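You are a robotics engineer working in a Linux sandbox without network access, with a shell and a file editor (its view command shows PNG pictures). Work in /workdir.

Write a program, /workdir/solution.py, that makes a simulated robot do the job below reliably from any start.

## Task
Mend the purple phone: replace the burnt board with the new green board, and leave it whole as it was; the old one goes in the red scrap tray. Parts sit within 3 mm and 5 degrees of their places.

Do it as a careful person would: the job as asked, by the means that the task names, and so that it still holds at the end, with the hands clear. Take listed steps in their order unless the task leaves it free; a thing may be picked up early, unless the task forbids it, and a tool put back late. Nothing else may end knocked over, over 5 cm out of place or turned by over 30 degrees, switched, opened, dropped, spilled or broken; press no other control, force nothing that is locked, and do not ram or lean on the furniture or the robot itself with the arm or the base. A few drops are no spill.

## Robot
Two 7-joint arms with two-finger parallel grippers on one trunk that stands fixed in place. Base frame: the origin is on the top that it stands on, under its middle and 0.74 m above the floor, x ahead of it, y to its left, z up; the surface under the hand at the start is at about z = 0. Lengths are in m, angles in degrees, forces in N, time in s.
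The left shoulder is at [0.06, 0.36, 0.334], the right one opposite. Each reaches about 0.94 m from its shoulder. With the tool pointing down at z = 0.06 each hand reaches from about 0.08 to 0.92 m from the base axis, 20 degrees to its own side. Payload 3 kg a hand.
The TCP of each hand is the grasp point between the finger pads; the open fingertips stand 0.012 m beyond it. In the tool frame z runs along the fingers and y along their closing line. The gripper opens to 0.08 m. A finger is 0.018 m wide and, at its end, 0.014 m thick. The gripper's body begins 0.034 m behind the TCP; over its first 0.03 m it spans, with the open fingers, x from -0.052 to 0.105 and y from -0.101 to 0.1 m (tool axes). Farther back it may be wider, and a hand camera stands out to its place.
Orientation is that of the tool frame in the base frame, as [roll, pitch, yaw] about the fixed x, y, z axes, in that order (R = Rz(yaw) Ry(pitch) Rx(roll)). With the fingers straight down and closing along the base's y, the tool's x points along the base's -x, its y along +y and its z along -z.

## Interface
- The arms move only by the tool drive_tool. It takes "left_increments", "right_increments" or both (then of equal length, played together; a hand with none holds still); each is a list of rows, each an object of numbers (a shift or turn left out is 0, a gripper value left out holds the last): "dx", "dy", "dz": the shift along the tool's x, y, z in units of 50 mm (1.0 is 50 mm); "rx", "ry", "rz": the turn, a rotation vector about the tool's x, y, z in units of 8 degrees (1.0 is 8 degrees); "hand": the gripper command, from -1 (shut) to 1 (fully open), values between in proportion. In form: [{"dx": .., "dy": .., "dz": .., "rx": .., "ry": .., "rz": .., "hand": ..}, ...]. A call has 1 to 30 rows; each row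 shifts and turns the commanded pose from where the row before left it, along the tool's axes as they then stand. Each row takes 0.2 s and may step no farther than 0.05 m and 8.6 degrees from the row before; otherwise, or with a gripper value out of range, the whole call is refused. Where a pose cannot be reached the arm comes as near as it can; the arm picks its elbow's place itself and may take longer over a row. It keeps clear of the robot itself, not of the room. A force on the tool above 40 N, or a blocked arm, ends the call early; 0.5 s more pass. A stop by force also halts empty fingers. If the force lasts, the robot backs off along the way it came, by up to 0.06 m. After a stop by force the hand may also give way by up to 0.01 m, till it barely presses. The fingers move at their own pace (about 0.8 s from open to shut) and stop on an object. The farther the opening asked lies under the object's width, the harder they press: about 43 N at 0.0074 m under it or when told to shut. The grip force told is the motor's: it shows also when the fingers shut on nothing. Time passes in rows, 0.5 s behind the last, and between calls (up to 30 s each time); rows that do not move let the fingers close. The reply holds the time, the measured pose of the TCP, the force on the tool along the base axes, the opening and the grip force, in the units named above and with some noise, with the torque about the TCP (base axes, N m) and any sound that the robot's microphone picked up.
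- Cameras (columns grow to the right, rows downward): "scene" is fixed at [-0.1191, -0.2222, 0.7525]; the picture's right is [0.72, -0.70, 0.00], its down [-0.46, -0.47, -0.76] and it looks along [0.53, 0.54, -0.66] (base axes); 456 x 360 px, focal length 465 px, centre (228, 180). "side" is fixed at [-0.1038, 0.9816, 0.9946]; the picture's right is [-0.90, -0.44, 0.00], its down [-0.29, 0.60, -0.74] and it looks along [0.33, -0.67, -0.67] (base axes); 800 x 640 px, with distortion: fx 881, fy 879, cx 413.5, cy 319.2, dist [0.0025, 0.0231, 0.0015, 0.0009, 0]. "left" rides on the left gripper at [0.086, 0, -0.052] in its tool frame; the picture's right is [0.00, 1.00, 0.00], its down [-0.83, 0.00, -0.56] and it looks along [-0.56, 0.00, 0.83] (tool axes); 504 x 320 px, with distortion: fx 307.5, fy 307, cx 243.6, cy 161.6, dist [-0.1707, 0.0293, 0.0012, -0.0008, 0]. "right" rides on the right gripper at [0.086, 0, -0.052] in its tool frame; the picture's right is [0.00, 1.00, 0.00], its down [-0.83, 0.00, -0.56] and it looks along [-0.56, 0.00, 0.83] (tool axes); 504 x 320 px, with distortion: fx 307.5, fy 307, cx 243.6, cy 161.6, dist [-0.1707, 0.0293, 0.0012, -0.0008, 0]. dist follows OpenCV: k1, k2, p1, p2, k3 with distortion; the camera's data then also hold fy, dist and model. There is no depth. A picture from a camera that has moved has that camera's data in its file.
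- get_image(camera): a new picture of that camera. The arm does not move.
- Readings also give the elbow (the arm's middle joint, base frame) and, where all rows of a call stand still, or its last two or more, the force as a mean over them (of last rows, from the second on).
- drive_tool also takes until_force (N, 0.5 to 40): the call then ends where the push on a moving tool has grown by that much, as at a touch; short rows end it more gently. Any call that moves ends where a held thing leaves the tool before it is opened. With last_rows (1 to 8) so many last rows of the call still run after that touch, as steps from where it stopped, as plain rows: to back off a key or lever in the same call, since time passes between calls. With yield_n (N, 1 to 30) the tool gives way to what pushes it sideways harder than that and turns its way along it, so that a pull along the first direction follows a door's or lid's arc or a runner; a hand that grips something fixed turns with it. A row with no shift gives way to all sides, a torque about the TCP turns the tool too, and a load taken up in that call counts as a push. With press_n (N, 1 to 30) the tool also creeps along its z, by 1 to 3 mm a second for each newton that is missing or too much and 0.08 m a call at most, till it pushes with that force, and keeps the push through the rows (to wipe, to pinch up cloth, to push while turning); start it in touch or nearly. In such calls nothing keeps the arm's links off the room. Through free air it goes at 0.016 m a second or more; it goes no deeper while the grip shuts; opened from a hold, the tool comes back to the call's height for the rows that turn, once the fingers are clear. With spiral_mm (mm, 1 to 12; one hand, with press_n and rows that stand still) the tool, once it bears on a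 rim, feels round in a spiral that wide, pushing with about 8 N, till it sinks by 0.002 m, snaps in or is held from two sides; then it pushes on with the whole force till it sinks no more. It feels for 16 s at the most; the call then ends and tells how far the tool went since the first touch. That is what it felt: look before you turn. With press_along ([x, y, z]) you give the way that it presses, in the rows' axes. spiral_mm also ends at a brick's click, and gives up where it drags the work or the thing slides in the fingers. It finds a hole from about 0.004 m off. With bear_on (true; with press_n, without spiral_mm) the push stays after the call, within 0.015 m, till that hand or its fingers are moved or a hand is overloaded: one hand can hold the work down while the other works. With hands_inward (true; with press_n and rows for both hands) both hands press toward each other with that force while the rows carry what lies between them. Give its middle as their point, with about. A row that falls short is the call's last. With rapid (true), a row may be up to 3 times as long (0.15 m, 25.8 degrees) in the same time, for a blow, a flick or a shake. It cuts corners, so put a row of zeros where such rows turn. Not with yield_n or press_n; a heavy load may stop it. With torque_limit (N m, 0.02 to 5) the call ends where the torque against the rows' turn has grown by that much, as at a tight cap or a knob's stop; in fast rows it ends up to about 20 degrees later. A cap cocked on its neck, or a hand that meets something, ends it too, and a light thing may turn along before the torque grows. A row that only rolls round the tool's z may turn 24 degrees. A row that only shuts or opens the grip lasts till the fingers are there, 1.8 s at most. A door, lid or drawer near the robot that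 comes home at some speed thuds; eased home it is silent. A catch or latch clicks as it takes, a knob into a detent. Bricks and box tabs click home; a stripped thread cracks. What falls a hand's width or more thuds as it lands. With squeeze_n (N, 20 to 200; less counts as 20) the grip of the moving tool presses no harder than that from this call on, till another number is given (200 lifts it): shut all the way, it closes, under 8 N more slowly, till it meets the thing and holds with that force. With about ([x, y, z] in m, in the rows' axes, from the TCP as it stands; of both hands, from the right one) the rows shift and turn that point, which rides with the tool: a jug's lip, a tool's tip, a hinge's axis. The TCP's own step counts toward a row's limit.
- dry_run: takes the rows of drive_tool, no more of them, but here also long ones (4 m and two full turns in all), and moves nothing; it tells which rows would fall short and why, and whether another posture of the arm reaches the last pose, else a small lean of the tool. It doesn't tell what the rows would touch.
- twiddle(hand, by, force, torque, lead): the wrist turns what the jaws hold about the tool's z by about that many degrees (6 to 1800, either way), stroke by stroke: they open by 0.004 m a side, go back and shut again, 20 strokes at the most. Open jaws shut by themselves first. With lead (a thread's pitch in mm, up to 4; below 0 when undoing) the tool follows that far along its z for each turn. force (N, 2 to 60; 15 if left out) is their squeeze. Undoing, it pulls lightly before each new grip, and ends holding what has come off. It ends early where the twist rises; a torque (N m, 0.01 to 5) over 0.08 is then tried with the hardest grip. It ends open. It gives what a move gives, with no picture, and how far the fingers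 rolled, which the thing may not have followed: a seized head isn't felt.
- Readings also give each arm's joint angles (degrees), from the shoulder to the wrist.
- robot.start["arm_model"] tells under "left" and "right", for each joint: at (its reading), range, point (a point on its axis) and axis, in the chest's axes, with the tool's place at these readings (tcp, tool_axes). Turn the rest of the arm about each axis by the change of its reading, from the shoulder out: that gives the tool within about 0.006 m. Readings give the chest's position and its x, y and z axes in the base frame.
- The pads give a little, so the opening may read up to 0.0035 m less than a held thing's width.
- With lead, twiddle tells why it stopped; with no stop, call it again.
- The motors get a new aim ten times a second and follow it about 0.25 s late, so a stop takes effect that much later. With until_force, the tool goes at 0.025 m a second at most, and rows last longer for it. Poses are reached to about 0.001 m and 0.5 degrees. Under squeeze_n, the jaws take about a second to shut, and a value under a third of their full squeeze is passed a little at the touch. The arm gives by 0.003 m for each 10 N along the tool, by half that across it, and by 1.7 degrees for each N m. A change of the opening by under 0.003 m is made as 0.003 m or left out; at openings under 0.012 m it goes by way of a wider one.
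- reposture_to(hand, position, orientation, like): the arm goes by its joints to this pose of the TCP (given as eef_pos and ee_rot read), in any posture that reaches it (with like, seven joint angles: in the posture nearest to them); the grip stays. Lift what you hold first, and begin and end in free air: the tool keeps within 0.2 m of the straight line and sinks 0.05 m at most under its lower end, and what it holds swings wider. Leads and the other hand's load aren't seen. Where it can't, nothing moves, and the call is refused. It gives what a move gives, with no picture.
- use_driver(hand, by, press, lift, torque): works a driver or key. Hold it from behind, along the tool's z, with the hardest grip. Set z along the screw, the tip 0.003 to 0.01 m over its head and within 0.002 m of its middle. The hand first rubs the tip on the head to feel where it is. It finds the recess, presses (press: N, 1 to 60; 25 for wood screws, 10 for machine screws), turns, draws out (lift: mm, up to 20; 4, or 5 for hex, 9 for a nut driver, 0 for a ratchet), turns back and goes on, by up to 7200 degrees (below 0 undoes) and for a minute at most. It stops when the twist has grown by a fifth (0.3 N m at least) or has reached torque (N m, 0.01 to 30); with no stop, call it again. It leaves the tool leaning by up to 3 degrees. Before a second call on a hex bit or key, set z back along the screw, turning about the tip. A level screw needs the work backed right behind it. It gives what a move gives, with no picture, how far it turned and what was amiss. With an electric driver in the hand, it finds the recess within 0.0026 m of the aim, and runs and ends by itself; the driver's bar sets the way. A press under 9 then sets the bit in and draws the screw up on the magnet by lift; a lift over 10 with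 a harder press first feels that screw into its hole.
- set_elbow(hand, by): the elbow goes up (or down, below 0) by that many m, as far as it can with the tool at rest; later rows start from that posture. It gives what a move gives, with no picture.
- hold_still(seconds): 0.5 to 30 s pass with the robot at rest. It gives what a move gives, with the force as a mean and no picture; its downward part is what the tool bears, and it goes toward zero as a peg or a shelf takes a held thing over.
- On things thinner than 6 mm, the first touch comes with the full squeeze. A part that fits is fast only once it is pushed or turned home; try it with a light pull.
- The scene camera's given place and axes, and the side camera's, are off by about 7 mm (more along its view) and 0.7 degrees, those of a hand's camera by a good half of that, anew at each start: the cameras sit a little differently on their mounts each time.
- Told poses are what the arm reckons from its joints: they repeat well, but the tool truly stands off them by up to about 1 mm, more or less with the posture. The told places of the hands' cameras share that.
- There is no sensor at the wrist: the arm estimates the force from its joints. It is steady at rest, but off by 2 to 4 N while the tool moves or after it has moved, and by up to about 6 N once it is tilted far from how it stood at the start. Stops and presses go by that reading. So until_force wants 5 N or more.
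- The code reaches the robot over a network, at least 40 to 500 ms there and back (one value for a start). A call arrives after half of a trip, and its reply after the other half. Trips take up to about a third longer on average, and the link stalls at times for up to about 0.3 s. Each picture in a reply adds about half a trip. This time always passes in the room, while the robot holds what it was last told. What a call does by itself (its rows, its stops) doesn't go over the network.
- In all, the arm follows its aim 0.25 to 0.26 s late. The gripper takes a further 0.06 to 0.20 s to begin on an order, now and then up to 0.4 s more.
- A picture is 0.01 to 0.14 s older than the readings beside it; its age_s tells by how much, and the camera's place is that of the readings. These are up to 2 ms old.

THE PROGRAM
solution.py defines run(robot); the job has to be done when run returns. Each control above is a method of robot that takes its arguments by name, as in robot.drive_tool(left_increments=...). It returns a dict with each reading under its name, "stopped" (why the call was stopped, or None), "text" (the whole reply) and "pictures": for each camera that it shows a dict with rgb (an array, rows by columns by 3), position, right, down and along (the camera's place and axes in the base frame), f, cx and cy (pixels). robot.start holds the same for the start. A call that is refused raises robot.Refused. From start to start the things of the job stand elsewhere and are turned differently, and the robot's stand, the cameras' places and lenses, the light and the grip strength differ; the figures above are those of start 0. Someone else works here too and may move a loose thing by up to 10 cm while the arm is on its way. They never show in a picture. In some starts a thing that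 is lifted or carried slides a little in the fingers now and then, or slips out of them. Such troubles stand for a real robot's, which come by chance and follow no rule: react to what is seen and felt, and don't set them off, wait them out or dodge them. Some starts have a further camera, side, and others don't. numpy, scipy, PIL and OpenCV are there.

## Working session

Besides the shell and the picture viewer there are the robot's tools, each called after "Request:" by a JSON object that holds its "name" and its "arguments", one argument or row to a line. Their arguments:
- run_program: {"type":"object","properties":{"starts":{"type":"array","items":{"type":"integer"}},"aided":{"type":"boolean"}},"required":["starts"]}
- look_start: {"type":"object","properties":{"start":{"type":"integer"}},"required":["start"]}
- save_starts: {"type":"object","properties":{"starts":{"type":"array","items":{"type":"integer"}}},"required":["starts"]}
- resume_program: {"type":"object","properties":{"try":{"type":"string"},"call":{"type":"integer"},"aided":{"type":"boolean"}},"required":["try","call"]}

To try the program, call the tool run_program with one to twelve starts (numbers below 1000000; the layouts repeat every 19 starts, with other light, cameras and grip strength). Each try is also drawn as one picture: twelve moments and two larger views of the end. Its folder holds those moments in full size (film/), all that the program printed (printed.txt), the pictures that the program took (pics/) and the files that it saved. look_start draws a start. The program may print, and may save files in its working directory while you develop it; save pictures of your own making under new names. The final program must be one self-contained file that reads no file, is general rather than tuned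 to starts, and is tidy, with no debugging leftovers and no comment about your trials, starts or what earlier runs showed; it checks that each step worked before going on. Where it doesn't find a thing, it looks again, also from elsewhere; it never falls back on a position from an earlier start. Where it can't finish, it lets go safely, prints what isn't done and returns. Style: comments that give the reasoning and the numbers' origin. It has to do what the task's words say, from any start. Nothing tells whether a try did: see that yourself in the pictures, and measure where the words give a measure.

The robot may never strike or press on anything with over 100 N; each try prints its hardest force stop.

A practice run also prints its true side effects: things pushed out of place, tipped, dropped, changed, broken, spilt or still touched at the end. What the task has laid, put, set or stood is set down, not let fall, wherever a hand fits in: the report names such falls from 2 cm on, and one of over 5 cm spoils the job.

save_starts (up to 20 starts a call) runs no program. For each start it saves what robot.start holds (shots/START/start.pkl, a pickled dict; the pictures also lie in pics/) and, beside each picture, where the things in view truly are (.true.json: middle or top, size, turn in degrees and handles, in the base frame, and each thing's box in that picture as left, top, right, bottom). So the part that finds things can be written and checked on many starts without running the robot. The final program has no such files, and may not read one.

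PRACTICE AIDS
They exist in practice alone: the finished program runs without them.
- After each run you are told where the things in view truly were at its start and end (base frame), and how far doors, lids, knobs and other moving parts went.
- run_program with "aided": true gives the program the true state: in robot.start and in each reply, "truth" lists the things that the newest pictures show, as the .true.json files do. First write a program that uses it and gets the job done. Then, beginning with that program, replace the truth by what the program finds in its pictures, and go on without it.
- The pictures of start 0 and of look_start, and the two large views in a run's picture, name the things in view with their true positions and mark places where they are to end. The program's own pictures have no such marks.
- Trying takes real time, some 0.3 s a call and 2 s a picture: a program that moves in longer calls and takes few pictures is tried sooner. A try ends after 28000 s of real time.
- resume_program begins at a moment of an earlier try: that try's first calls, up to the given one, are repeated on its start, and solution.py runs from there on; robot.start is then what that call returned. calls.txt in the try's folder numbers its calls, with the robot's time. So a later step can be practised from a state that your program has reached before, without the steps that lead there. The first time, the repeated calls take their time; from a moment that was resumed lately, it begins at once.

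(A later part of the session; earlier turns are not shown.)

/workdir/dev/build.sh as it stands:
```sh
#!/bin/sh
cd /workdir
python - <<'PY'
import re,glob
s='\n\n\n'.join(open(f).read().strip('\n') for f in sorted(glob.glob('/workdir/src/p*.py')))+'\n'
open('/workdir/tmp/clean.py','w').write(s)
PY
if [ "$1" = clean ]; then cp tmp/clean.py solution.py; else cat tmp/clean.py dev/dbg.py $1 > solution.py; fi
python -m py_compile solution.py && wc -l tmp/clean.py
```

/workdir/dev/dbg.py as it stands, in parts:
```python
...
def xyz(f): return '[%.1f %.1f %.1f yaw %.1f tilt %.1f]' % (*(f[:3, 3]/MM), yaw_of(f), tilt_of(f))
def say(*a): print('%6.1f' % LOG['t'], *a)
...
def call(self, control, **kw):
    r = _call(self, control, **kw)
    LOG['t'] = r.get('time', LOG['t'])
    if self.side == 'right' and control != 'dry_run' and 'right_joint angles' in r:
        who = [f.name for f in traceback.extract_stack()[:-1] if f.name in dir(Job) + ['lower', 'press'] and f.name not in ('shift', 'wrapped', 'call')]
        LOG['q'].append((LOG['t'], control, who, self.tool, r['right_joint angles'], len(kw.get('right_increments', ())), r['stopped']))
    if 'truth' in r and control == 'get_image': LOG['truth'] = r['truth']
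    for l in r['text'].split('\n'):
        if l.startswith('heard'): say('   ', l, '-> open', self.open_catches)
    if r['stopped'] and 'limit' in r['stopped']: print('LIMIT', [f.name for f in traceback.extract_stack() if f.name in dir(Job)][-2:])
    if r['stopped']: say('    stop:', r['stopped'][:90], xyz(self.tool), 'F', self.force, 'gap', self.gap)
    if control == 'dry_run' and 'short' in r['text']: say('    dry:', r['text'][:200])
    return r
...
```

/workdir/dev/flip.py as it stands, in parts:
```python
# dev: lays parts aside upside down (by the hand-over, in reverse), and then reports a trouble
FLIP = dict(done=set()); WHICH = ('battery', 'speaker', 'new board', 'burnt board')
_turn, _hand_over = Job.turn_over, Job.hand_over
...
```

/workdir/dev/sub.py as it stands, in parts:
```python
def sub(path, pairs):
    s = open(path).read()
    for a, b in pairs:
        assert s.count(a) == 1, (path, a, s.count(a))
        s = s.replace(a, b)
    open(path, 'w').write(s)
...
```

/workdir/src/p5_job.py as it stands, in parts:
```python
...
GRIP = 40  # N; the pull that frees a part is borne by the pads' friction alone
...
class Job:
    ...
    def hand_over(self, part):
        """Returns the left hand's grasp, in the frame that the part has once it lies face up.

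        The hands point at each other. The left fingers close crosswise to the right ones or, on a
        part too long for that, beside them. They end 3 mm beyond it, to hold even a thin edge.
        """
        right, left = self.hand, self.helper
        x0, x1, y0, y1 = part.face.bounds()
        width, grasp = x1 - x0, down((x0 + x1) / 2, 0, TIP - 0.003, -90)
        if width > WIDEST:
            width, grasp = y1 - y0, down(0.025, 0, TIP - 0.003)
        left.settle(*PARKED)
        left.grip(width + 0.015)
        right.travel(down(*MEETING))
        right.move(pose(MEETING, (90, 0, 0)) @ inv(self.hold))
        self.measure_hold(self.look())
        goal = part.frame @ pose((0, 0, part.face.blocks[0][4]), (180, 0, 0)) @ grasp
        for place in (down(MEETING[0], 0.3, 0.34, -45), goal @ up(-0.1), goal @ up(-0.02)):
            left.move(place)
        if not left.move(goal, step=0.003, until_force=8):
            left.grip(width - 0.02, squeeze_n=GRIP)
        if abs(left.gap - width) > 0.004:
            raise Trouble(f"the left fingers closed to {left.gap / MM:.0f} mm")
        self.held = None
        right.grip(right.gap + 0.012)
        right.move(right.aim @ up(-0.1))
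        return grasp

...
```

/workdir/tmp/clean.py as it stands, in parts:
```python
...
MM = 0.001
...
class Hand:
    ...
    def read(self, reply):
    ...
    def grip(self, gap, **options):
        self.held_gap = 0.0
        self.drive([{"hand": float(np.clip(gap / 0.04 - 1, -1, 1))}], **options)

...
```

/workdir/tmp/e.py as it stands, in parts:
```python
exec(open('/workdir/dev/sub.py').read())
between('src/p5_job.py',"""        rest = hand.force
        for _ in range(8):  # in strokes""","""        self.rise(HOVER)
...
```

```bash
cd /workdir; grep -h " pull " runs/081_*/log.txt | cut -c1-150; grep -n -B8 -A25 "gripped anew" runs/081_start476/log.txt | cut -c1-220
```

```text
  47.8     pull back cover 0.1/-11 4.6/-0*
  75.4     pull aerial 5.5/0*
 100.9     pull battery 5.6/1*
 127.3     pull speaker 5.1/0*
 154.0     pull burnt board 0.5/-10 5.7/-0*
  50.6     pull back cover 5.1/-1*
  80.3     pull aerial 5.2/-2*
 107.5     pull battery 5.6/-3*
 135.7     pull speaker 5.0/-1*
 164.4     pull burnt board 0.5/-14 5.7/-0*
  52.2     pull back cover 5.3/-1*
  82.2     pull aerial 5.9/-3*
 110.1     pull battery 5.3/-1*
 138.3     pull speaker 5.4/-2*
 166.1     pull burnt board 0.4/-14 5.9/-1*
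  73.0     pull back cover 0.0/-11 5.6/-1*
 107.3     pull aerial 5.1/-1*
 138.4     pull battery 5.5/-1*
 170.2     pull speaker 4.8/-1*
 202.8     pull burnt board 0.3/-13 5.8/0*
  55.9     pull back cover -0.0/-13 5.0/-0*
  81.1     pull aerial 5.4/-1*
 104.2     pull battery 5.2/-1*
 128.1     pull speaker 5.3/0*
 151.1     pull burnt board 5.2/0*
  56.4     pull back cover 5.5/-0*
  88.4     pull aerial 5.4/0*
 120.1     pull battery 0.2/-15 5.4/-1*
 151.4     pull speaker 5.4/-1*
 181.3     pull burnt board 5.1/0*
  66.5     pull back cover 5.7/-1*
  97.0     pull aerial 5.3/1*
 126.0     pull battery -0.2/-12 5.6/-1*
 154.1     pull speaker 5.5/-1*
 182.1     pull burnt board 6.1/1*
  57.6     pull back cover 5.4/-1*
  89.8     pull aerial 5.0/-2*
 118.4     pull battery 5.3/-1*
 148.3     pull speaker 5.1/-0*
 178.3     pull burnt board 0.2/-12 5.3/-1*
  50.6     pull back cover -0.1/-13 5.4/-1*
  78.2     pull aerial 4.8/-2*
 103.5     pull battery 5.0/-0*
 129.5     pull speaker 5.0/-1*
 155.2     pull burnt board 4.9/-2*
  45.0     pull back cover 5.2/-2*
  70.9     pull aerial 5.5/-2*
  93.8     pull battery 5.1/-0*
 117.9     pull speaker 4.4/-1*
 141.6     pull burnt board 0.7/-12 5.6/-0*
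  49.6     pull back cover 0.0/-13 5.4/-1*
  78.4     pull aerial 5.5/-0*
 106.4     pull battery 0.1/-12 5.4/-1*
 132.1     pull speaker 5.7/0*
 158.5     pull burnt board 5.1/1*
  51.6     pull back cover 5.5/-2*
  81.5     pull aerial 5.1/-2*
 108.4     pull battery 5.2/-1*
 135.6     pull speaker 5.7/-2*
 162.5     pull burnt board 5.2/-1*
100- 246.6   #45 insert/press_home see phone 1.00 [324.5 50.0 -0.1 yaw 0.1 tilt 0.0] d [-0.1  0.1 -0.   0.  -0.  -0. ] T ([0.329, 0.05, 0.019], 0.0, 0)
101- 246.6   #45 insert/press_home see speaker 0.91 [281.1 49.9 31.9 yaw 0.3 tilt 0.0] d [-0.   0.   0.  -0.   0.   0.2] T ([0.282, 0.05, 0.035], 0.0, 0)
102- 246.6 TAKE battery
103- 250.4   #46 take/approach see battery 1.00 [389.3 -69.5 0.0 yaw -0.0 tilt 0.0] d [ 0.2  0.1 -0.1  0.  -0.  -0. ] T ([0.39, -0.07, 0.003], 0.0, 0)
104- 257.7   #47 take/approach see battery 1.00 [389.5 -69.5 0.1 yaw 0.0 tilt 0.0] d [ 0.2  0.   0.1 -0.  -0.   0.1] T ([0.39, -0.07, 0.003], 0.0, 0)
105- 260.9   #48 take see battery 0.91 [389.7 -69.2 40.2 yaw -0.0 tilt 0.7] d [ 0.7  0.  -4.   0.   0.8 -0. ] T ([0.39, -0.07, 0.043], 0.0, 1)
106- 260.9     gap 42.9 hold [-0.7 -0.   4.  -0.  -0.8  0. ] F [-0.9  0.9 -2.2]
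107- 260.9 INSERT battery
108:battery: it has to be gripped anew
109- 260.9 LAY_ASIDE battery
110- 262.2   #49 insert/lay_aside/carry see battery 0.90 [390.0 -69.8 43.8 yaw -0.0 tilt 0.4] d [ 0.1  0.  -0.2  0.   0.1  0. ] T ([0.39, -0.07, 0.047], 0.0, 1)
111- 268.5     stop: stopped in row 15 (right hand): the force on the tool changed by as much as was asked; the [389.5 -70.1 17.0 yaw -0.1 tilt 1.0] F [-0.2  0.4  1.5] gap 0.0429
112- 268.5     release at [389.5 -70.1 17.0 yaw -0.1 tilt 1.0] part-seat [  71.9 -120.1  -32.3    0.2   -0.1   -0.2] hold [-1.   0.1  4.2 -0.   0.9 -0. ]
113- 273.0   #50 insert/lay_aside/set_down see battery 1.00 [389.9 -70.0 0.1 yaw -0.1 tilt 0.0] d [-0.1 -0.  -0.2 -0.   0.  -0.1] T ([0.391, -0.07, 0.003], 0.0, 0)
114- 273.0 TAKE battery
115- 276.4   #51 take/approach see battery 1.00 [389.9 -70.0 -0.1 yaw -0.2 tilt 0.0] d [ 0.   0.1 -0.2  0.   0.  -0.1] T ([0.391, -0.07, 0.003], 0.0, 0)
116- 283.5   #52 take/approach see battery 1.00 [390.2 -69.8 -0.2 yaw -0.2 tilt 0.0] d [ 0.3  0.2 -0.1 -0.  -0.   0. ] T ([0.391, -0.07, 0.003], 0.0, 0)
117- 287.0     stop: stopped in row 5 (right hand): the held thing left the tool; the commanded pose is now the [389.4 -69.8 57.3 yaw -0.1 tilt 0.2] F [-0.6  1.6 -0.3] gap 0.0238
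118-battery: it left the fingers; trying again
119- 289.0 HUNT battery
120- 294.9   #53 hunt/search see phone -0.40 [324.5 51.2 -0.1 yaw 0.1 tilt 0.0] d  T ([0.329, 0.05, 0.019], 0.0, 0)
121- 294.9   #53 hunt/search see scrap tray -0.00 [380.0 205.7 0.2 yaw 0.1 tilt 0.0] d  T ([0.38, 0.205, 0.01], 0.0, 0)
122- 294.9   #53 hunt/search search battery 0.93 [390.1 -72.2 0.1 yaw 7.5 tilt 0.0] d [ 0.7 -2.4  0.2 -0.  -0.   7.6] T ([0.391, -0.073, 0.003], 8.0, 0)
123- 294.9   #53 hunt/search search battery(U) -0.48 [344.8 -159.2 13.5 yaw -89.8 tilt 0.0] d  T ([0.391, -0.073, 0.003], 8.0, 0)
124- 294.9 TAKE battery
125- 323.2   #55 take/approach see battery 1.00 [390.7 -72.2 -0.1 yaw 7.5 tilt 0.0] d [ 0.6 -0.  -0.2  0.   0.  -0. ] T ([0.391, -0.073, 0.003], 8.0, 0)
126- 330.4   #56 take/approach see battery 1.00 [390.7 -72.4 -0.2 yaw 7.5 tilt 0.0] d [-0.1 -0.2 -0.1 -0.  -0.   0. ] T ([0.391, -0.073, 0.003], 8.0, 0)
127- 333.6   #57 take see battery 0.86 [390.0 -71.7 43.9 yaw 7.4 tilt 0.3] d [ 0.7  0.  -0.   0.  -0.1 -0.2] T ([0.391, -0.072, 0.047], 8.0, 0)
128- 333.6     gap 42.9 hold [-0.7 -0.   0.  -0.   0.1  0.2] F [-0.8  0.4 -1. ]
129- 333.6 INSERT battery
130- 336.2   #58 insert/line_up/carry see battery 0.97 [317.9 49.9 43.6 yaw 0.0 tilt 0.2] d [-0.1 -0.   0.1  0.  -0.   0.1] T ([0.319, 0.049, 0.047], 0.0, 0)
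131- 336.2   #58 insert/line_up/carry see phone 1.00 [324.7 49.9 0.1 yaw 0.1 tilt 0.0] d [ 0.2 -0.1  0.2 -0.   0.  -0.1] T ([0.329, 0.05, 0.019], 0.0, 0)
132- 338.4   #59 insert/line_up see battery 0.97 [318.7 50.1 41.7 yaw 0.0 tilt 0.2] d [-0. -0.  0.  0. -0. -0.] T ([0.32, 0.05, 0.045], 0.0, 0)
133- 338.4   #59 insert/line_up see phone 1.00 [324.7 50.0 0.1 yaw 0.1 tilt 0.0] d [ 0.   0.1 -0.   0.   0.   0. ] T ([0.329, 0.05, 0.019], 0.0, 0)
```

```bash
cd /workdir; cp -r src tmp/src_v11; sed -i "s/WHICH = ('battery', 'speaker', 'new board', 'burnt board')/WHICH = ('back cover', 'aerial', 'battery', 'speaker', 'new board')/" dev/flip.py; dev/build.sh dev/flip.py
```

```text
1636 tmp/clean.py
```

Request:
{"name": "run_program", "arguments": {
  "starts": [478,479,480,481],
  "aided": true
}}

```text
start 478: the program ran to its end; ended at 1376 s after 831 calls; force stops 0; side effects: none; picture: runs/082_start478/film.png
truly, at the start (base frame, m): new green board middle [0.234, 0.17, 0.016], turned -102.0 degrees; purple back cover middle [0.325, 0.05, 0.035], turned -90.0 degrees; scrap top [0.38, 0.205, 0.004], turned -90.0 degrees; leaflet middle [0.564, 0.005, 0.133], turned -97.0 degrees; red scrap tray middle [0.38, 0.205, 0.01], turned -90.0 degrees
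truly, at the end (base frame, m): new green board middle [0.28, 0.049, 0.034], turned -90.0 degrees; purple back cover middle [0.324, 0.05, 0.035], turned -90.0 degrees; burnt board middle [0.381, 0.206, 0.007], turned -90.0 degrees; scrap top [0.38, 0.205, 0.004], turned -90.0 degrees; clamped phone middle [0.328, 0.05, 0.019], turned -90.0 degrees; port board rest middle [0.232, 0.171, 0.007], turned -102.0 degrees; red scrap tray middle [0.38, 0.205, 0.01], turned -90.0 degrees; leaflet middle [0.564, 0.005, 0.133], turned -97.0 degrees; green battery cell middle [0.324, -0.355, 0.013], turned -90.0 degrees; green battery cell middle [0.362, -0.355, 0.013], turned -90.0 degrees; green battery cell middle [0.286, -0.355, 0.013], turned -90.0 degrees
110 s: back cover: flipped, yaw -5
321 s: aerial: flipped, yaw -34
576 s: battery: flipped, yaw 43
788 s: speaker: flipped, yaw 45
1060 s: new board: flipped, yaw -6
1371 s: OK

start 479: the program ran to its end; ended at 1647 s after 682 calls; force stops 0; side effects: ph board is still touched; picture: runs/082_start479/film.png
truly, at the start (base frame, m): new green board middle [0.312, 0.245, 0.016], turned -60.0 degrees; purple back cover middle [0.325, 0.05, 0.035], turned -90.0 degrees; scrap top [0.165, 0.187, 0.004], turned 65.0 degrees; leaflet middle [0.561, 0.027, 0.133], turned -88.0 degrees; clamped phone middle [0.329, 0.05, 0.019], turned -90.0 degrees; green battery cell middle [0.362, -0.355, 0.013], turned -90.0 degrees; green battery cell middle [0.324, -0.355, 0.013], turned -90.0 degrees; port board rest middle [0.31, 0.244, 0.007], turned -60.0 degrees; white cell rest middle [0.305, -0.355, 0.003], turned -90.0 degrees
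truly, at the end (base frame, m): new green board middle [0.33, 0.665, 0.351], turned -180.0 degrees; white speaker bar middle [0.27, -0.069, 0.002], turned -90.0 degrees; silver battery pack middle [0.391, -0.074, 0.003], turned -90.0 degrees; black aerial cover middle [0.315, -0.07, 0.004], turned -90.0 degrees; purple back cover middle [0.384, -0.165, 0.005], turned -90.0 degrees; burnt board middle [0.165, 0.187, 0.007], turned -115.0 degrees; scrap top [0.165, 0.187, 0.004], turned 65.0 degrees; green battery cell middle [0.248, -0.355, 0.013], turned -90.0 degrees; clamped phone middle [0.328, 0.049, 0.019], turned -90.0 degrees; green battery cell middle [0.286, -0.355, 0.013], turned -90.0 degrees; green battery cell middle [0.324, -0.355, 0.013], turned -90.0 degrees; white cell rest middle [0.305, -0.355, 0.003], turned -90.0 degrees; green battery cell middle [0.362, -0.355, 0.013], turned -90.0 degrees; leaflet middle [0.561, 0.027, 0.133], turned -88.0 degrees; red scrap tray middle [0.165, 0.187, 0.01], turned 65.0 degrees; port board rest middle [0.31, 0.244, 0.007], turned -60.0 degrees
113 s: back cover: flipped, yaw -11
329 s: aerial: flipped, yaw 51
611 s: battery: flipped, yaw 42
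834 s: speaker: flipped, yaw 46
1120 s: new board: flipped, yaw -6
1613 s: Stopped: the new board was not found. Not done: put in the new board; put in the speaker;

start 480: the program ran to its end; ended at 1696 s after 668 calls; force stops 0; side effects: ph board is still touched; picture: runs/082_start480/film.png
truly, at the start (base frame, m): new green board middle [0.271, 0.258, 0.016], turned -74.0 degrees; purple back cover middle [0.325, 0.05, 0.035], turned -90.0 degrees; scrap top [0.38, 0.205, 0.004], turned -90.0 degrees; leaflet middle [0.595, 0.101, 0.133], turned -82.0 degrees; clamped phone middle [0.329, 0.05, 0.019], turned -90.0 degrees; red scrap tray middle [0.38, 0.205, 0.01], turned -90.0 degrees; port board rest middle [0.269, 0.257, 0.007], turned -74.0 degrees
truly, at the end (base frame, m): new green board middle [0.329, 0.665, 0.351], turned 180.0 degrees; white speaker bar middle [0.27, -0.07, 0.002], turned -89.0 degrees; silver battery pack middle [0.39, -0.07, 0.003], turned -90.0 degrees; black aerial cover middle [0.295, -0.133, 0.004], turned -91.0 degrees; purple back cover middle [0.384, -0.165, 0.005], turned -90.0 degrees; scrap top [0.38, 0.206, 0.004], turned -90.0 degrees; clamped phone middle [0.329, 0.049, 0.019], turned -90.0 degrees; green battery cell middle [0.362, -0.355, 0.013], turned -90.0 degrees; green battery cell middle [0.324, -0.355, 0.013], turned -90.0 degrees; green battery cell middle [0.286, -0.355, 0.013], turned -90.0 degrees; white cell rest middle [0.305, -0.355, 0.003], turned -90.0 degrees; green battery cell middle [0.248, -0.355, 0.013], turned -90.0 degrees; leaflet middle [0.595, 0.101, 0.133], turned -82.0 degrees; red scrap tray middle [0.38, 0.206, 0.01], turned -90.0 degrees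; orange bank lid middle [0.415, -0.52, 0.007], turned -90.0 degrees
128 s: back cover: flipped, yaw -10
395 s: aerial: flipped, yaw -17
635 s: battery: flipped, yaw -39
868 s: speaker: flipped, yaw 37
1164 s: new board: flipped, yaw -66
1662 s: Stopped: the new board was not found. Not done: put in the new board; put in the speaker;

start 481: the program ran to its end; ended at 1774 s after 863 calls; force stops 0; side effects: none; picture: runs/082_start481/film.png
truly, at the start (base frame, m): new green board middle [0.292, 0.257, 0.016], turned -103.0 degrees; purple back cover middle [0.325, 0.05, 0.035], turned -90.0 degrees; scrap top [0.38, 0.205, 0.004], turned -90.0 degrees; leaflet middle [0.581, 0.138, 0.133], turned -86.0 degrees; red scrap tray middle [0.38, 0.205, 0.01], turned -90.0 degrees; port board rest middle [0.29, 0.257, 0.007], turned -103.0 degrees; clamped phone middle [0.329, 0.05, 0.019], turned -90.0 degrees
truly, at the end (base frame, m): new green board middle [0.281, 0.049, 0.034], turned -90.0 degrees; purple back cover middle [0.325, 0.05, 0.035], turned -90.0 degrees; burnt board middle [0.381, 0.206, 0.007], turned -90.0 degrees; scrap top [0.38, 0.205, 0.004], turned -90.0 degrees; clamped phone middle [0.329, 0.05, 0.019], turned -90.0 degrees; red scrap tray middle [0.38, 0.205, 0.01], turned -90.0 degrees; port board rest middle [0.29, 0.257, 0.007], turned -103.0 degrees; leaflet middle [0.581, 0.138, 0.133], turned -86.0 degrees
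119 s: back cover: flipped, yaw 2
166 s: back cover: the fingers did not get round it
495 s: aerial: flipped, yaw -23
746 s: battery: flipped, yaw -23
966 s: speaker: flipped, yaw -18
1206 s: new board: flipped, yaw 51
1301 s: new board: stopped in row 1 (left hand): the held thing left the tool; the commanded pose 
1590 s: new board: it has to be gripped anew
1769 s: OK
```

```bash
cd /workdir; for s in 479 480; do echo == $s; grep -n -A28 "FLIP new board" runs/082_start$s/log.txt | cut -c1-230; done; echo == 481; grep -n -A45 "FLIP new board" runs/082_start481/log.txt | cut -c1-230
```

```text
== 479
190:1054.0 FLIP new board
191-1054.0 TURN_OVER new board
192-1067.7   #85 turn_over/hand_over see new board 1.00 [381.0 1.5 190.5 yaw 3.7 tilt 89.6] d [ 0.2  0.  -0.1  0.1  0.  -0. ] T ([0.387, -0.003, 0.19], 13.0, 90)
193-1101.9     stop: stopped in row 11 (left hand): the force on the tool changed by as much as was asked; the  [367.3 158.7 12.6 yaw -95.8 tilt 0.3] F [-0.4  0.6 -0.2] gap 0.0248
194-new board: flipped, yaw -6; trying again
195-1121.3 HUNT new board
196-1128.0   #86 hunt/search see phone 1.00 [324.8 48.0 -0.4 yaw 0.3 tilt 0.0] d [-0.  -0.7 -0.2  0.  -0.   0. ] T ([0.328, 0.049, 0.019], 0.0, 0)
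197-1128.0   #86 hunt/search see scrap tray -0.00 [166.0 187.2 -0.2 yaw -24.7 tilt 0.0] d  T ([0.165, 0.187, 0.01], 155.0, 0)
198-1128.0   #86 hunt/search see new board 0.00  d  T ([0.33, 0.665, 0.351], -90.0, 179)
199-1128.0   #86 hunt/search search new board(U) -0.11 [465.8 258.1 13.3 yaw -0.0 tilt 0.0] d  T ([0.33, 0.665, 0.351], -90.0, 179)
200-1161.6   #88 hunt/search see phone -0.36 [324.8 47.6 -0.4 yaw 0.4 tilt 0.0] d  T ([0.328, 0.049, 0.019], 0.0, 0)
201-1161.6   #88 hunt/search see scrap tray -0.00 [166.0 187.2 -0.2 yaw -24.7 tilt 0.0] d  T ([0.165, 0.187, 0.01], 155.0, 0)
202-1161.6   #88 hunt/search see new board 0.00  d  T ([0.33, 0.665, 0.351], -90.0, 180)
203-1161.6   #88 hunt/search search new board(U) -0.07 [330.9 284.2 -0.4 yaw -149.5 tilt 0.0] d  T ([0.33, 0.665, 0.351], -90.0, 180)
204-1195.2   #90 hunt/search see phone 0.89 [324.4 48.9 -0.4 yaw 0.2 tilt 0.0] d [-0.5  0.8 -0.  -0.  -0.  -0.1] T ([0.328, 0.049, 0.019], 0.0, 0)
205-1195.2   #90 hunt/search see scrap tray -0.57 [162.6 189.3 -0.2 yaw -26.3 tilt 0.0] d  T ([0.165, 0.187, 0.01], 155.0, 0)
206-1195.2   #90 hunt/search see new board 0.00  d  T ([0.33, 0.665, 0.351], -90.0, 180)
207-1195.2   #90 hunt/search search new board(U) -0.09 [226.2 304.2 13.0 yaw -179.9 tilt 0.0] d  T ([0.33, 0.665, 0.351], -90.0, 180)
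208-1230.2   #92 hunt/search see phone -0.67 [324.4 48.5 -0.1 yaw 0.3 tilt 0.0] d  T ([0.328, 0.049, 0.019], 0.0, 0)
209-1230.2   #92 hunt/search see scrap tray -0.00 [166.0 187.2 -0.2 yaw -24.7 tilt 0.0] d  T ([0.165, 0.187, 0.01], 155.0, 0)
210-1230.2   #92 hunt/search see new board 0.00  d  T ([0.33, 0.665, 0.351], -90.0, 180)
211-1230.2   #92 hunt/search search new board(U) -0.13 [351.7 19.0 56.0 yaw -89.6 tilt 0.0] d  T ([0.33, 0.665, 0.351], -90.0, 180)
212-1263.8   #94 hunt/search see phone 1.00 [324.5 48.4 -0.2 yaw 0.3 tilt 0.0] d [ 0.2 -0.5  0.2 -0.   0.   0.2] T ([0.328, 0.049, 0.019], 0.0, 0)
213-1263.8   #94 hunt/search see scrap tray -0.36 [164.3 188.0 -0.2 yaw -24.7 tilt 0.0] d  T ([0.165, 0.187, 0.01], 155.0, 0)
214-1263.8   #94 hunt/search see new board 0.00  d  T ([0.33, 0.665, 0.351], -90.0, 180)
215-1263.8   #94 hunt/search search new board(U) -0.14 [250.2 13.7 49.1 yaw -89.8 tilt 0.0] d  T ([0.33, 0.665, 0.351], -90.0, 180)
216-1263.8     dry: right hand would fall short: row 2 (row 2: the arm is stretched; short by 0.057 m and 11.0 degrees; no clear posture reaches the last pose from here; it does with the tool turned by [30.0, 0.0, -5.0] 
217-1298.0   #96 hunt/search see phone 0.86 [323.8 48.5 -0.1 yaw 0.2 tilt 0.0] d [-0.8  0.1  0.  -0.   0.  -0.2] T ([0.328, 0.049, 0.019], 0.0, 0)
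218-1298.0   #96 hunt/search see scrap tray 1.00 [163.9 187.9 -0.2 yaw -24.8 tilt 0.0] d [-2.2 -0.3  0.  -0.  -0.  -0. ] T ([0.165, 0.187, 0.01], 155.0, 0)
== 480
184:1089.5 FLIP new board
185-1089.5 TURN_OVER new board
186-1103.1   #84 turn_over/hand_over see new board 0.97 [381.8 1.4 190.1 yaw -69.2 tilt 89.9] d [ 0.4  0.1 -0.4 -0.   0.1 -0.2] T ([0.388, -0.004, 0.189], 232.0, 90)
187-1139.5     stop: stopped in row 10 (left hand): the force on the tool changed by as much as was asked; the  [263.2 152.9 12.8 yaw -155.6 tilt 0.3] F [ 2.3  1.1 -0.1] gap 0.0248
188-new board: flipped, yaw -66; trying again
189-1165.5 HUNT new board
190-1173.0   #85 hunt/search see phone 0.96 [324.9 49.4 0.3 yaw 0.3 tilt 0.0] d [ 0.  -0.3 -0.1 -0.  -0.  -0.1] T ([0.329, 0.049, 0.019], 0.0, 0)
191-1173.0   #85 hunt/search see scrap tray -0.43 [379.6 208.4 0.6 yaw 1.2 tilt 0.0] d  T ([0.38, 0.206, 0.01], 0.0, 0)
192-1173.0   #85 hunt/search see new board 0.00  d  T ([0.329, 0.666, 0.351], 270.0, 180)
193-1173.0   #85 hunt/search search new board(U) -0.31 [373.2 206.4 4.7 yaw -178.0 tilt 0.0] d  T ([0.329, 0.666, 0.351], 270.0, 180)
194-1206.9   #87 hunt/search see phone 0.92 [324.9 49.0 0.3 yaw 0.0 tilt 0.0] d [-0.1 -0.5 -0.  -0.  -0.  -0.2] T ([0.329, 0.049, 0.019], 0.0, 0)
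195-1206.9   #87 hunt/search see scrap tray -0.79 [380.4 205.8 0.6 yaw 0.2 tilt 0.0] d  T ([0.38, 0.206, 0.01], 0.0, 0)
196-1206.9   #87 hunt/search search new board -0.71 [373.6 206.0 4.0 yaw 0.0 tilt 0.0] d  T ([0.329, 0.665, 0.351], 270.0, 180)
197-1206.9   #87 hunt/search search new board(U) -0.19 [222.3 325.9 0.3 yaw -179.7 tilt 0.0] d  T ([0.329, 0.665, 0.351], 270.0, 180)
198-1241.7   #89 hunt/search see phone 1.00 [324.9 49.4 0.5 yaw 0.5 tilt 0.0] d [-0.   0.4  0.2  0.   0.   0.5] T ([0.329, 0.049, 0.019], 0.0, 0)
199-1241.7   #89 hunt/search see scrap tray -0.50 [379.5 206.2 0.6 yaw 1.7 tilt 0.0] d  T ([0.38, 0.206, 0.01], 0.0, 0)
200-1241.7   #89 hunt/search see new board -0.67 [388.0 151.2 13.1 yaw 90.2 tilt 72.8] d  T ([0.329, 0.665, 0.351], 270.0, 180)
201-1241.7   #89 hunt/search search new board(U) -0.10 [352.6 134.4 34.3 yaw 90.2 tilt 0.0] d  T ([0.329, 0.665, 0.351], 270.0, 180)
202-1276.2   #91 hunt/search see phone 0.98 [324.6 49.2 0.5 yaw -0.1 tilt 0.0] d [-0.3 -0.1  0.  -0.   0.  -0.6] T ([0.329, 0.049, 0.019], 0.0, 0)
203-1276.2   #91 hunt/search see scrap tray -0.00 [380.8 206.2 0.6 yaw 0.2 tilt 0.0] d  T ([0.38, 0.206, 0.01], 0.0, 0)
204-1276.2   #91 hunt/search see new board 0.00  d  T ([0.329, 0.665, 0.351], 270.0, 180)
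205-1276.2   #91 hunt/search search new board(U) -0.17 [234.5 331.4 14.0 yaw 90.9 tilt 0.0] d  T ([0.329, 0.665, 0.351], 270.0, 180)
206-1310.9   #93 hunt/search see phone 0.98 [324.6 49.5 0.6 yaw 0.7 tilt 0.0] d [0.  0.3 0.1 0.  0.  0.8] T ([0.329, 0.049, 0.019], 0.0, 0)
207-1310.9   #93 hunt/search see scrap tray -0.00 [380.8 206.2 0.6 yaw 0.2 tilt 0.0] d  T ([0.38, 0.206, 0.01], 0.0, 0)
208-1310.9   #93 hunt/search see new board 0.00  d  T ([0.329, 0.665, 0.351], 270.0, 180)
209-1310.9   #93 hunt/search search new board(U) -0.09 [235.9 -37.3 14.0 yaw -96.4 tilt 0.0] d  T ([0.329, 0.665, 0.351], 270.0, 180)
210-1345.7   #95 hunt/search see phone -0.33 [324.7 48.3 0.6 yaw 0.7 tilt 0.0] d  T ([0.329, 0.049, 0.019], 0.0, 0)
211-1345.7   #95 hunt/search see scrap tray 1.00 [379.9 205.8 1.0 yaw 0.1 tilt 0.0] d [-1.  -0.4  0.4  0.  -0.  -0.1] T ([0.38, 0.206, 0.01], 0.0, 0)
212-1345.7   #95 hunt/search see new board 0.00  d  T ([0.329, 0.665, 0.351], 270.0, 180)
== 481
198:1144.7 FLIP new board
199-1144.7 TURN_OVER new board
200-1156.9   #91 turn_over/hand_over see new board 1.00 [380.9 1.8 190.3 yaw -118.8 tilt 89.9] d [ 0.5  0.1 -0.4 -0.   0.2 -0. ] T ([0.387, -0.004, 0.189], 31.0, 90)
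201-1190.0     stop: stopped in row 12 (left hand): the force on the tool changed by as much as was asked; the  [264.2 165.4 12.7 yaw -38.9 tilt 0.2] F [-0.6  0.6  0.5] gap 0.0303
202-new board: flipped, yaw 51; trying again
203-1206.6 HUNT new board
204-1213.4   #92 hunt/search see phone 0.82 [324.7 49.2 0.3 yaw -0.2 tilt 0.0] d [-0.6 -0.6  0.  -0.   0.  -0.1] T ([0.329, 0.05, 0.019], 0.0, 0)
205-1213.4   #92 hunt/search see scrap tray -0.39 [380.5 206.3 0.8 yaw 0.6 tilt 0.0] d  T ([0.38, 0.205, 0.01], 0.0, 0)
206-1213.4   #92 hunt/search see new board 0.00  d  T ([0.264, 0.167, 0.003], 231.0, 180)
207-1213.4   #92 hunt/search search new board(U) 0.82 [259.3 161.5 0.2 yaw 51.0 tilt 0.0] d [ 0.7  1.5 -0.5 -0.   0.   0.2] T ([0.264, 0.167, 0.003], 231.0, 180)
208-1213.4 TAKE new board
209-1248.1   #94 take/approach see new board(U) 0.97 [260.2 162.1 0.2 yaw 50.8 tilt 0.0] d [ 1.1 -0.3  0.  -0.  -0.  -0.2] T ([0.264, 0.167, 0.003], 231.0, 180)
210-1254.9   #95 take/approach see new board(U) 1.00 [260.2 161.9 0.2 yaw 50.9 tilt 0.0] d [-0.2 -0.2 -0.   0.  -0.   0.1] T ([0.264, 0.167, 0.003], 231.0, 180)
211-1258.0   #96 take see new board(U) 0.81 [261.0 162.7 43.3 yaw 50.9 tilt 2.1] d [ 0.2 -0.1 -0.6 -0.2 -2.3  0. ] T ([0.264, 0.167, 0.047], 231.0, 180)
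212-1258.0     gap 45.1 hold [-0.1  0.1  0.6  0.2  2.3 -0. ] F [ 0.4  0.2 -0.2]
213-1258.0 TURN_OVER new board
214-1270.2   #97 turn_over/hand_over see new board(U) 0.62 [380.1 1.8 191.1 yaw 64.3 tilt 89.9] d [ 0.1  0.2 -0.  -0.  -0.   0.1] T ([0.386, -0.004, 0.19], 217.0, 90)
215-1283.0     stop: stopped in row 1 (left hand): the held thing left the tool; the commanded pose is now the  [379.5 -14.0 190.5 yaw 91.8 tilt 90.0] F [ 1.5 -0.5 -0.2] gap 0.057
216-1295.9     heard: thud, thud -> open 5
217-new board: stopped in row 1 (left hand): the held thing left the tool; the commanded pose is now the measured one; trying again
218-1302.1 HUNT new board
219-1308.8   #98 hunt/search see phone 0.84 [324.7 50.4 0.1 yaw 0.1 tilt 0.0] d [-0.   1.1 -0.1 -0.   0.   0.3] T ([0.329, 0.05, 0.019], 0.0, 0)
220-1308.8   #98 hunt/search see scrap tray -0.43 [381.5 205.7 0.8 yaw 0.1 tilt 0.0] d  T ([0.38, 0.205, 0.01], 0.0, 0)
221-1308.8   #98 hunt/search see new board 0.00  d  T ([0.167, -0.05, 0.003], 268.0, 0)
222-1308.8   #98 hunt/search search new board(U) -0.06 [413.6 -36.1 0.3 yaw -91.2 tilt 0.0] d  T ([0.167, -0.05, 0.003], 268.0, 0)
223-1342.3   #100 hunt/search see phone -0.36 [324.7 50.7 0.1 yaw -0.0 tilt 0.0] d  T ([0.329, 0.05, 0.019], 0.0, 0)
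224-1342.3   #100 hunt/search see scrap tray -0.00 [381.5 205.6 0.8 yaw -0.2 tilt 0.0] d  T ([0.38, 0.205, 0.01], 0.0, 0)
225-1342.3   #100 hunt/search see new board 0.00  d  T ([0.167, -0.05, 0.003], 268.0, 0)
226-1342.3   #100 hunt/search search new board(U) 0.02 [431.7 48.1 13.6 yaw 160.6 tilt 0.0] d  T ([0.167, -0.05, 0.003], 268.0, 0)
227-1375.4   #102 hunt/search see phone -0.69 [324.7 50.0 0.4 yaw -0.2 tilt 0.0] d  T ([0.329, 0.05, 0.019], 0.0, 0)
228-1375.4   #102 hunt/search see scrap tray 1.00 [381.0 206.0 0.9 yaw -0.4 tilt 0.0] d [-0.6  0.4  0.1 -0.  -0.  -0.2] T ([0.38, 0.205, 0.01], 0.0, 0)
229-1375.4   #102 hunt/search see new board 0.00  d  T ([0.167, -0.05, 0.003], 268.0, 0)
230-1375.4   #102 hunt/search search new board(U) 0.00 [411.0 26.9 34.1 yaw 0.2 tilt 0.0] d  T ([0.167, -0.05, 0.003], 268.0, 0)
231-1409.5   #104 hunt/search see phone 0.85 [325.5 50.4 0.1 yaw 0.2 tilt 0.0] d [ 0.8 -0.  -0.1 -0.  -0.   0.1] T ([0.329, 0.05, 0.019], 0.0, 0)
232-1409.5   #104 hunt/search see scrap tray -0.00 [381.0 206.0 0.9 yaw -0.4 tilt 0.0] d  T ([0.38, 0.205, 0.01], 0.0, 0)
233-1409.5   #104 hunt/search see new board 0.00  d  T ([0.167, -0.05, 0.003], 268.0, 0)
234-1409.5   #104 hunt/search see new board(U) -0.05 [396.6 -23.1 13.7 yaw 89.7 tilt 0.0] d  T ([0.167, -0.05, 0.003], 268.0, 0)
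235-1442.5   #106 hunt/search see phone 1.00 [325.2 49.7 0.3 yaw -0.0 tilt 0.0] d [-0.3 -0.6  0.2 -0.   0.  -0.2] T ([0.329, 0.05, 0.019], 0.0, 0)
236-1442.5   #106 hunt/search see scrap tray -0.50 [380.5 206.0 0.9 yaw 1.4 tilt 0.0] d  T ([0.38, 0.205, 0.01], 0.0, 0)
237-1442.5   #106 hunt/search see new board 0.00  d  T ([0.167, -0.05, 0.003], 268.0, 0)
238-1442.5   #106 hunt/search search new board(U) -0.17 [372.5 -15.6 13.6 yaw -89.9 tilt 0.0] d  T ([0.167, -0.05, 0.003], 268.0, 0)
239-1477.6   #108 hunt/search see phone -0.00 [325.2 49.7 0.3 yaw -0.0 tilt 0.0] d  T ([0.329, 0.05, 0.019], 0.0, 0)
240-1477.6   #108 hunt/search see scrap tray -0.00 [381.0 206.0 0.9 yaw -0.4 tilt 0.0] d  T ([0.38, 0.205, 0.01], 0.0, 0)
241-1477.6   #108 hunt/search see new board 0.00  d  T ([0.167, -0.05, 0.003], 268.0, 0)
242-1477.6   #108 hunt/search see new board(U) 0.18 [456.5 -45.1 13.8 yaw 110.1 tilt 0.0] d  T ([0.167, -0.05, 0.003], 268.0, 0)
243-1510.9   #110 hunt/search see phone -0.09 [325.2 49.2 0.3 yaw -0.4 tilt 0.0] d  T ([0.329, 0.05, 0.019], 0.0, 0)
```

```bash
cd /workdir; ls runs/082_start479; grep -n "left" runs/082_start479/calls.txt | tail -22 | cut -c1-330
```

```text
calls.txt
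film
film.png
log.txt
pics
printed.txt
q.pkl
solution.py
views.pkl
```

```bash
cd /workdir; grep -n "def draw_board" -A22 src/p2_shapes.py; awk '{ if ($0 ~ /10[6-9][0-9]\.|11[0-2][0-9]\./) print }' runs/082_start479/calls.txt | cut -c1-260 | head -50; head -5 runs/082_start479/calls.txt | cut -c1-200
```

```text
196:def draw_board(plate, blocks, port):
197-    """Both boards have one outline and differ in colour. The origin lies between the blocks."""
198-    shape = Shape(top=3)
199-    shape.block(-6, 2.3, -23, 23, 5.7)  # its two blocks as one
200-    shape.block(-7, 22.8, -23, 23, 1.25)
201-    shape.block(-8.5, -1.3, -4.2, 4.2, 4.25)  # the port
202-    shape.patch(-7, 12.3, -23, 23, plate)
203-    shape.patch(12.3, 22.8, -7, 7, "gold")
204-    shape.patch(-8.5, -1.3, -4.2, 4.2, port)
205-    shape.box(12.3, 22.8, -7, 7, 1, (0, 4, 6, 4))  # the flat cable
206-    shape.line((12.3, 6, 1.2), (12.3, -6, 1.2), 6, "gold " + plate)
207-    shape.line((18.7, 4.5, 1.1), (18.7, -4.5, 1.1), 5, "white dark")  # its bright pad
208-    shape.box(-8.5, -1.25, -4.2, 4.2, 4.25, (0, 3, 4, 3), port + " " + plate, drop=1.5)
209-    for y0, y1, inner in ((13, 23, (0, 0, 5, 5)), (-23, -13, (0, 5, 5, 0))):
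210-        shape.patch(-6, 2.3, y0, y1, blocks)
211-        shape.box(-5.5, 2.3, y0, y1, 5.7, inner, blocks + " " + plate)
212-    for y0, y1 in ((7, 23), (-23, -7)):
213-        shape.box(-7.1, 12.3, y0, y1, 1.25, (5, 0, 5, 0), drop=0.85)
214-
215-    under = shape.underside = Shape(top=5.7)  # it then rests on its blocks
216-    under.block(-7, 12.3, -23, 23, 5.7)
217-    under.block(-8.5, 22.8, -7, 7, 5.7)
218-    under.patch(-7, 12.3, -23, 23, plate)
575 1060.1 s drive_tool
576 1061.8 s drive_tool
577 1064.3 s drive_tool
578 1067.7 s drive_tool
579 1067.9 s get_image
580 1071.3 s drive_tool
581 1075.0 s drive_tool
582 1076.3 s drive_tool
583 1078.4 s drive_tool
584 1079.5 s drive_tool
585 1081.4 s drive_tool
586 1083.0 s drive_tool
587 1084.6 s drive_tool
588 1087.9 s drive_tool
589 1091.3 s reposture_to
590 1094.7 s drive_tool
591 1096.8 s drive_tool
592 1099.0 s drive_tool
593 1101.9 s drive_tool
594 1103.4 s drive_tool
595 1105.0 s drive_tool
596 1107.3 s drive_tool
597 1110.8 s drive_tool
598 1113.3 s reposture_to
599 1115.2 s drive_tool
600 1116.0 s drive_tool
601 1120.3 s reposture_to
602 1121.3 s drive_tool
603 1122.4 s drive_tool
604 1122.6 s dry_run
605 1124.1 s drive_tool
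606 1126.4 s drive_tool
607 1126.6 s get_image
608 1128.0 s drive_tool
609 1128.2 s get_image
1 0.9 s drive_tool
2 3.6 s drive_tool
3 5.1 s drive_tool
4 7.2 s drive_tool
5 9.0 s reposture_to
```

```bash
cd /workdir; python - <<'E'
exec(open('dev/sub.py').read())
sub('src/p5_job.py',[
("""            left.grip(width - 0.02, squeeze_n=GRIP)
""","""            left.grip(width - 0.02, squeeze_n=20)  # the least squeeze, to spare a board's cable
""")])
sub('dev/dbg.py',[("""    if 'truth' in r and control""","""    if self.side == 'left' and control == 'drive_tool' and self.gap < 0.075: say('    left gap %.1f grip %s' % (self.gap/MM, r['left_grip_force']), xyz(self.tool), self.force)
    if 'truth' in r and control""")])
E
sed -i "s/WHICH = (.*)$/WHICH = ('burnt board', 'new board')/" dev/flip.py; grep -n WHICH dev/flip.py; dev/build.sh dev/flip.py
```

```text
4:FLIP = dict(done=set()); WHICH = ('burnt board', 'new board')
9:        if part.name in FLIP['done'] or part.name not in WHICH or (name == 'insert' and part is not self.new): return f(self, part)
1636 tmp/clean.py
```

Request:
{"name": "run_program", "arguments": {
  "starts": [479,480,481,482],
  "aided": true
}}

```text
start 479: the program ran to its end; ended at 725 s after 468 calls; force stops 0; side effects: none; picture: runs/083_start479/film.png
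truly, at the start (base frame, m): new green board middle [0.312, 0.245, 0.016], turned -60.0 degrees; purple back cover middle [0.325, 0.05, 0.035], turned -90.0 degrees; scrap top [0.165, 0.187, 0.004], turned 65.0 degrees; leaflet middle [0.561, 0.027, 0.133], turned -88.0 degrees; clamped phone middle [0.329, 0.05, 0.019], turned -90.0 degrees; green battery cell middle [0.362, -0.355, 0.013], turned -90.0 degrees; green battery cell middle [0.324, -0.355, 0.013], turned -90.0 degrees; port board rest middle [0.31, 0.244, 0.007], turned -60.0 degrees; white cell rest middle [0.305, -0.355, 0.003], turned -90.0 degrees
truly, at the end (base frame, m): new green board middle [0.28, 0.048, 0.034], turned -89.0 degrees; purple back cover middle [0.324, 0.048, 0.035], turned -90.0 degrees; burnt board middle [0.167, 0.187, 0.007], turned 65.0 degrees; scrap top [0.165, 0.187, 0.004], turned 65.0 degrees; clamped phone middle [0.328, 0.048, 0.019], turned -90.0 degrees; leaflet middle [0.561, 0.027, 0.133], turned -88.0 degrees; port board rest middle [0.31, 0.244, 0.007], turned -60.0 degrees; red scrap tray middle [0.165, 0.187, 0.01], turned 65.0 degrees; green battery cell middle [0.324, -0.355, 0.013], turned -90.0 degrees; green battery cell middle [0.362, -0.355, 0.013], turned -90.0 degrees; white cell rest middle [0.305, -0.355, 0.003], turned -90.0 degrees
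226 s: burnt board: flipped, yaw -1
378 s: new board: flipped, yaw -68
720 s: OK

start 480: the program ran to its end; ended at 734 s after 449 calls; force stops 0; side effects: none; picture: runs/083_start480/film.png
truly, at the start (base frame, m): new green board middle [0.271, 0.258, 0.016], turned -74.0 degrees; purple back cover middle [0.325, 0.05, 0.035], turned -90.0 degrees; scrap top [0.38, 0.205, 0.004], turned -90.0 degrees; leaflet middle [0.595, 0.101, 0.133], turned -82.0 degrees; clamped phone middle [0.329, 0.05, 0.019], turned -90.0 degrees; red scrap tray middle [0.38, 0.205, 0.01], turned -90.0 degrees; port board rest middle [0.269, 0.257, 0.007], turned -74.0 degrees
truly, at the end (base frame, m): new green board middle [0.281, 0.049, 0.034], turned -89.0 degrees; purple back cover middle [0.325, 0.049, 0.035], turned -90.0 degrees; burnt board middle [0.382, 0.206, 0.007], turned 91.0 degrees; scrap top [0.38, 0.205, 0.004], turned -90.0 degrees; clamped phone middle [0.329, 0.049, 0.019], turned -90.0 degrees; red scrap tray middle [0.38, 0.205, 0.01], turned -90.0 degrees; port board rest middle [0.269, 0.257, 0.007], turned -74.0 degrees; leaflet middle [0.595, 0.101, 0.133], turned -82.0 degrees
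246 s: burnt board: flipped, yaw 54
403 s: new board: flipped, yaw -33
728 s: OK

start 481: the program ran to its end; ended at 646 s after 428 calls; force stops 1, the hardest at 41 N; side effects: none; picture: runs/083_start481/film.png
truly, at the start (base frame, m): new green board middle [0.292, 0.257, 0.016], turned -103.0 degrees; purple back cover middle [0.325, 0.05, 0.035], turned -90.0 degrees; scrap top [0.38, 0.205, 0.004], turned -90.0 degrees; leaflet middle [0.581, 0.138, 0.133], turned -86.0 degrees; red scrap tray middle [0.38, 0.205, 0.01], turned -90.0 degrees; port board rest middle [0.29, 0.257, 0.007], turned -103.0 degrees; clamped phone middle [0.329, 0.05, 0.019], turned -90.0 degrees
truly, at the end (base frame, m): new green board middle [0.28, 0.048, 0.034], turned -90.0 degrees; purple back cover middle [0.324, 0.049, 0.035], turned -89.0 degrees; burnt board middle [0.38, 0.205, 0.007], turned 91.0 degrees; scrap top [0.38, 0.205, 0.004], turned -90.0 degrees; clamped phone middle [0.328, 0.049, 0.019], turned -89.0 degrees; red scrap tray middle [0.38, 0.205, 0.01], turned -90.0 degrees; leaflet middle [0.581, 0.138, 0.133], turned -86.0 degrees; port board rest middle [0.29, 0.257, 0.007], turned -103.0 degrees
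210 s: LIMIT ['shift', 'turn_over']
225 s: burnt board: flipped, yaw 58
373 s: new board: flipped, yaw -31
641 s: OK

start 482: the program ran to its end; ended at 697 s after 442 calls; force stops 0; side effects: none; picture: runs/083_start482/film.png
truly, at the start (base frame, m): new green board middle [0.231, 0.19, 0.016], turned -52.0 degrees; purple back cover middle [0.325, 0.05, 0.035], turned -90.0 degrees; scrap top [0.38, 0.205, 0.004], turned -90.0 degrees; leaflet middle [0.571, -0.005, 0.133], turned -84.0 degrees; red scrap tray middle [0.38, 0.205, 0.01], turned -90.0 degrees; clamped phone middle [0.329, 0.05, 0.019], turned -90.0 degrees; green battery cell middle [0.362, -0.355, 0.013], turned -90.0 degrees
truly, at the end (base frame, m): new green board middle [0.281, 0.049, 0.034], turned -90.0 degrees; purple back cover middle [0.325, 0.05, 0.035], turned -90.0 degrees; burnt board middle [0.381, 0.205, 0.007], turned 90.0 degrees; scrap top [0.38, 0.206, 0.004], turned -90.0 degrees; clamped phone middle [0.329, 0.05, 0.019], turned -90.0 degrees; red scrap tray middle [0.38, 0.206, 0.01], turned -90.0 degrees; port board rest middle [0.229, 0.188, 0.007], turned -52.0 degrees; leaflet middle [0.571, -0.005, 0.133], turned -84.0 degrees; green battery cell middle [0.324, -0.355, 0.013], turned -90.0 degrees; green battery cell middle [0.362, -0.355, 0.013], turned -90.0 degrees; green battery cell middle [0.286, -0.355, 0.013], turned -90.0 degrees; white cell rest middle [0.305, -0.355, 0.003], turned -90.0 degrees
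245 s: burnt board: flipped, yaw -17
389 s: new board: flipped, yaw 21
691 s: OK
```

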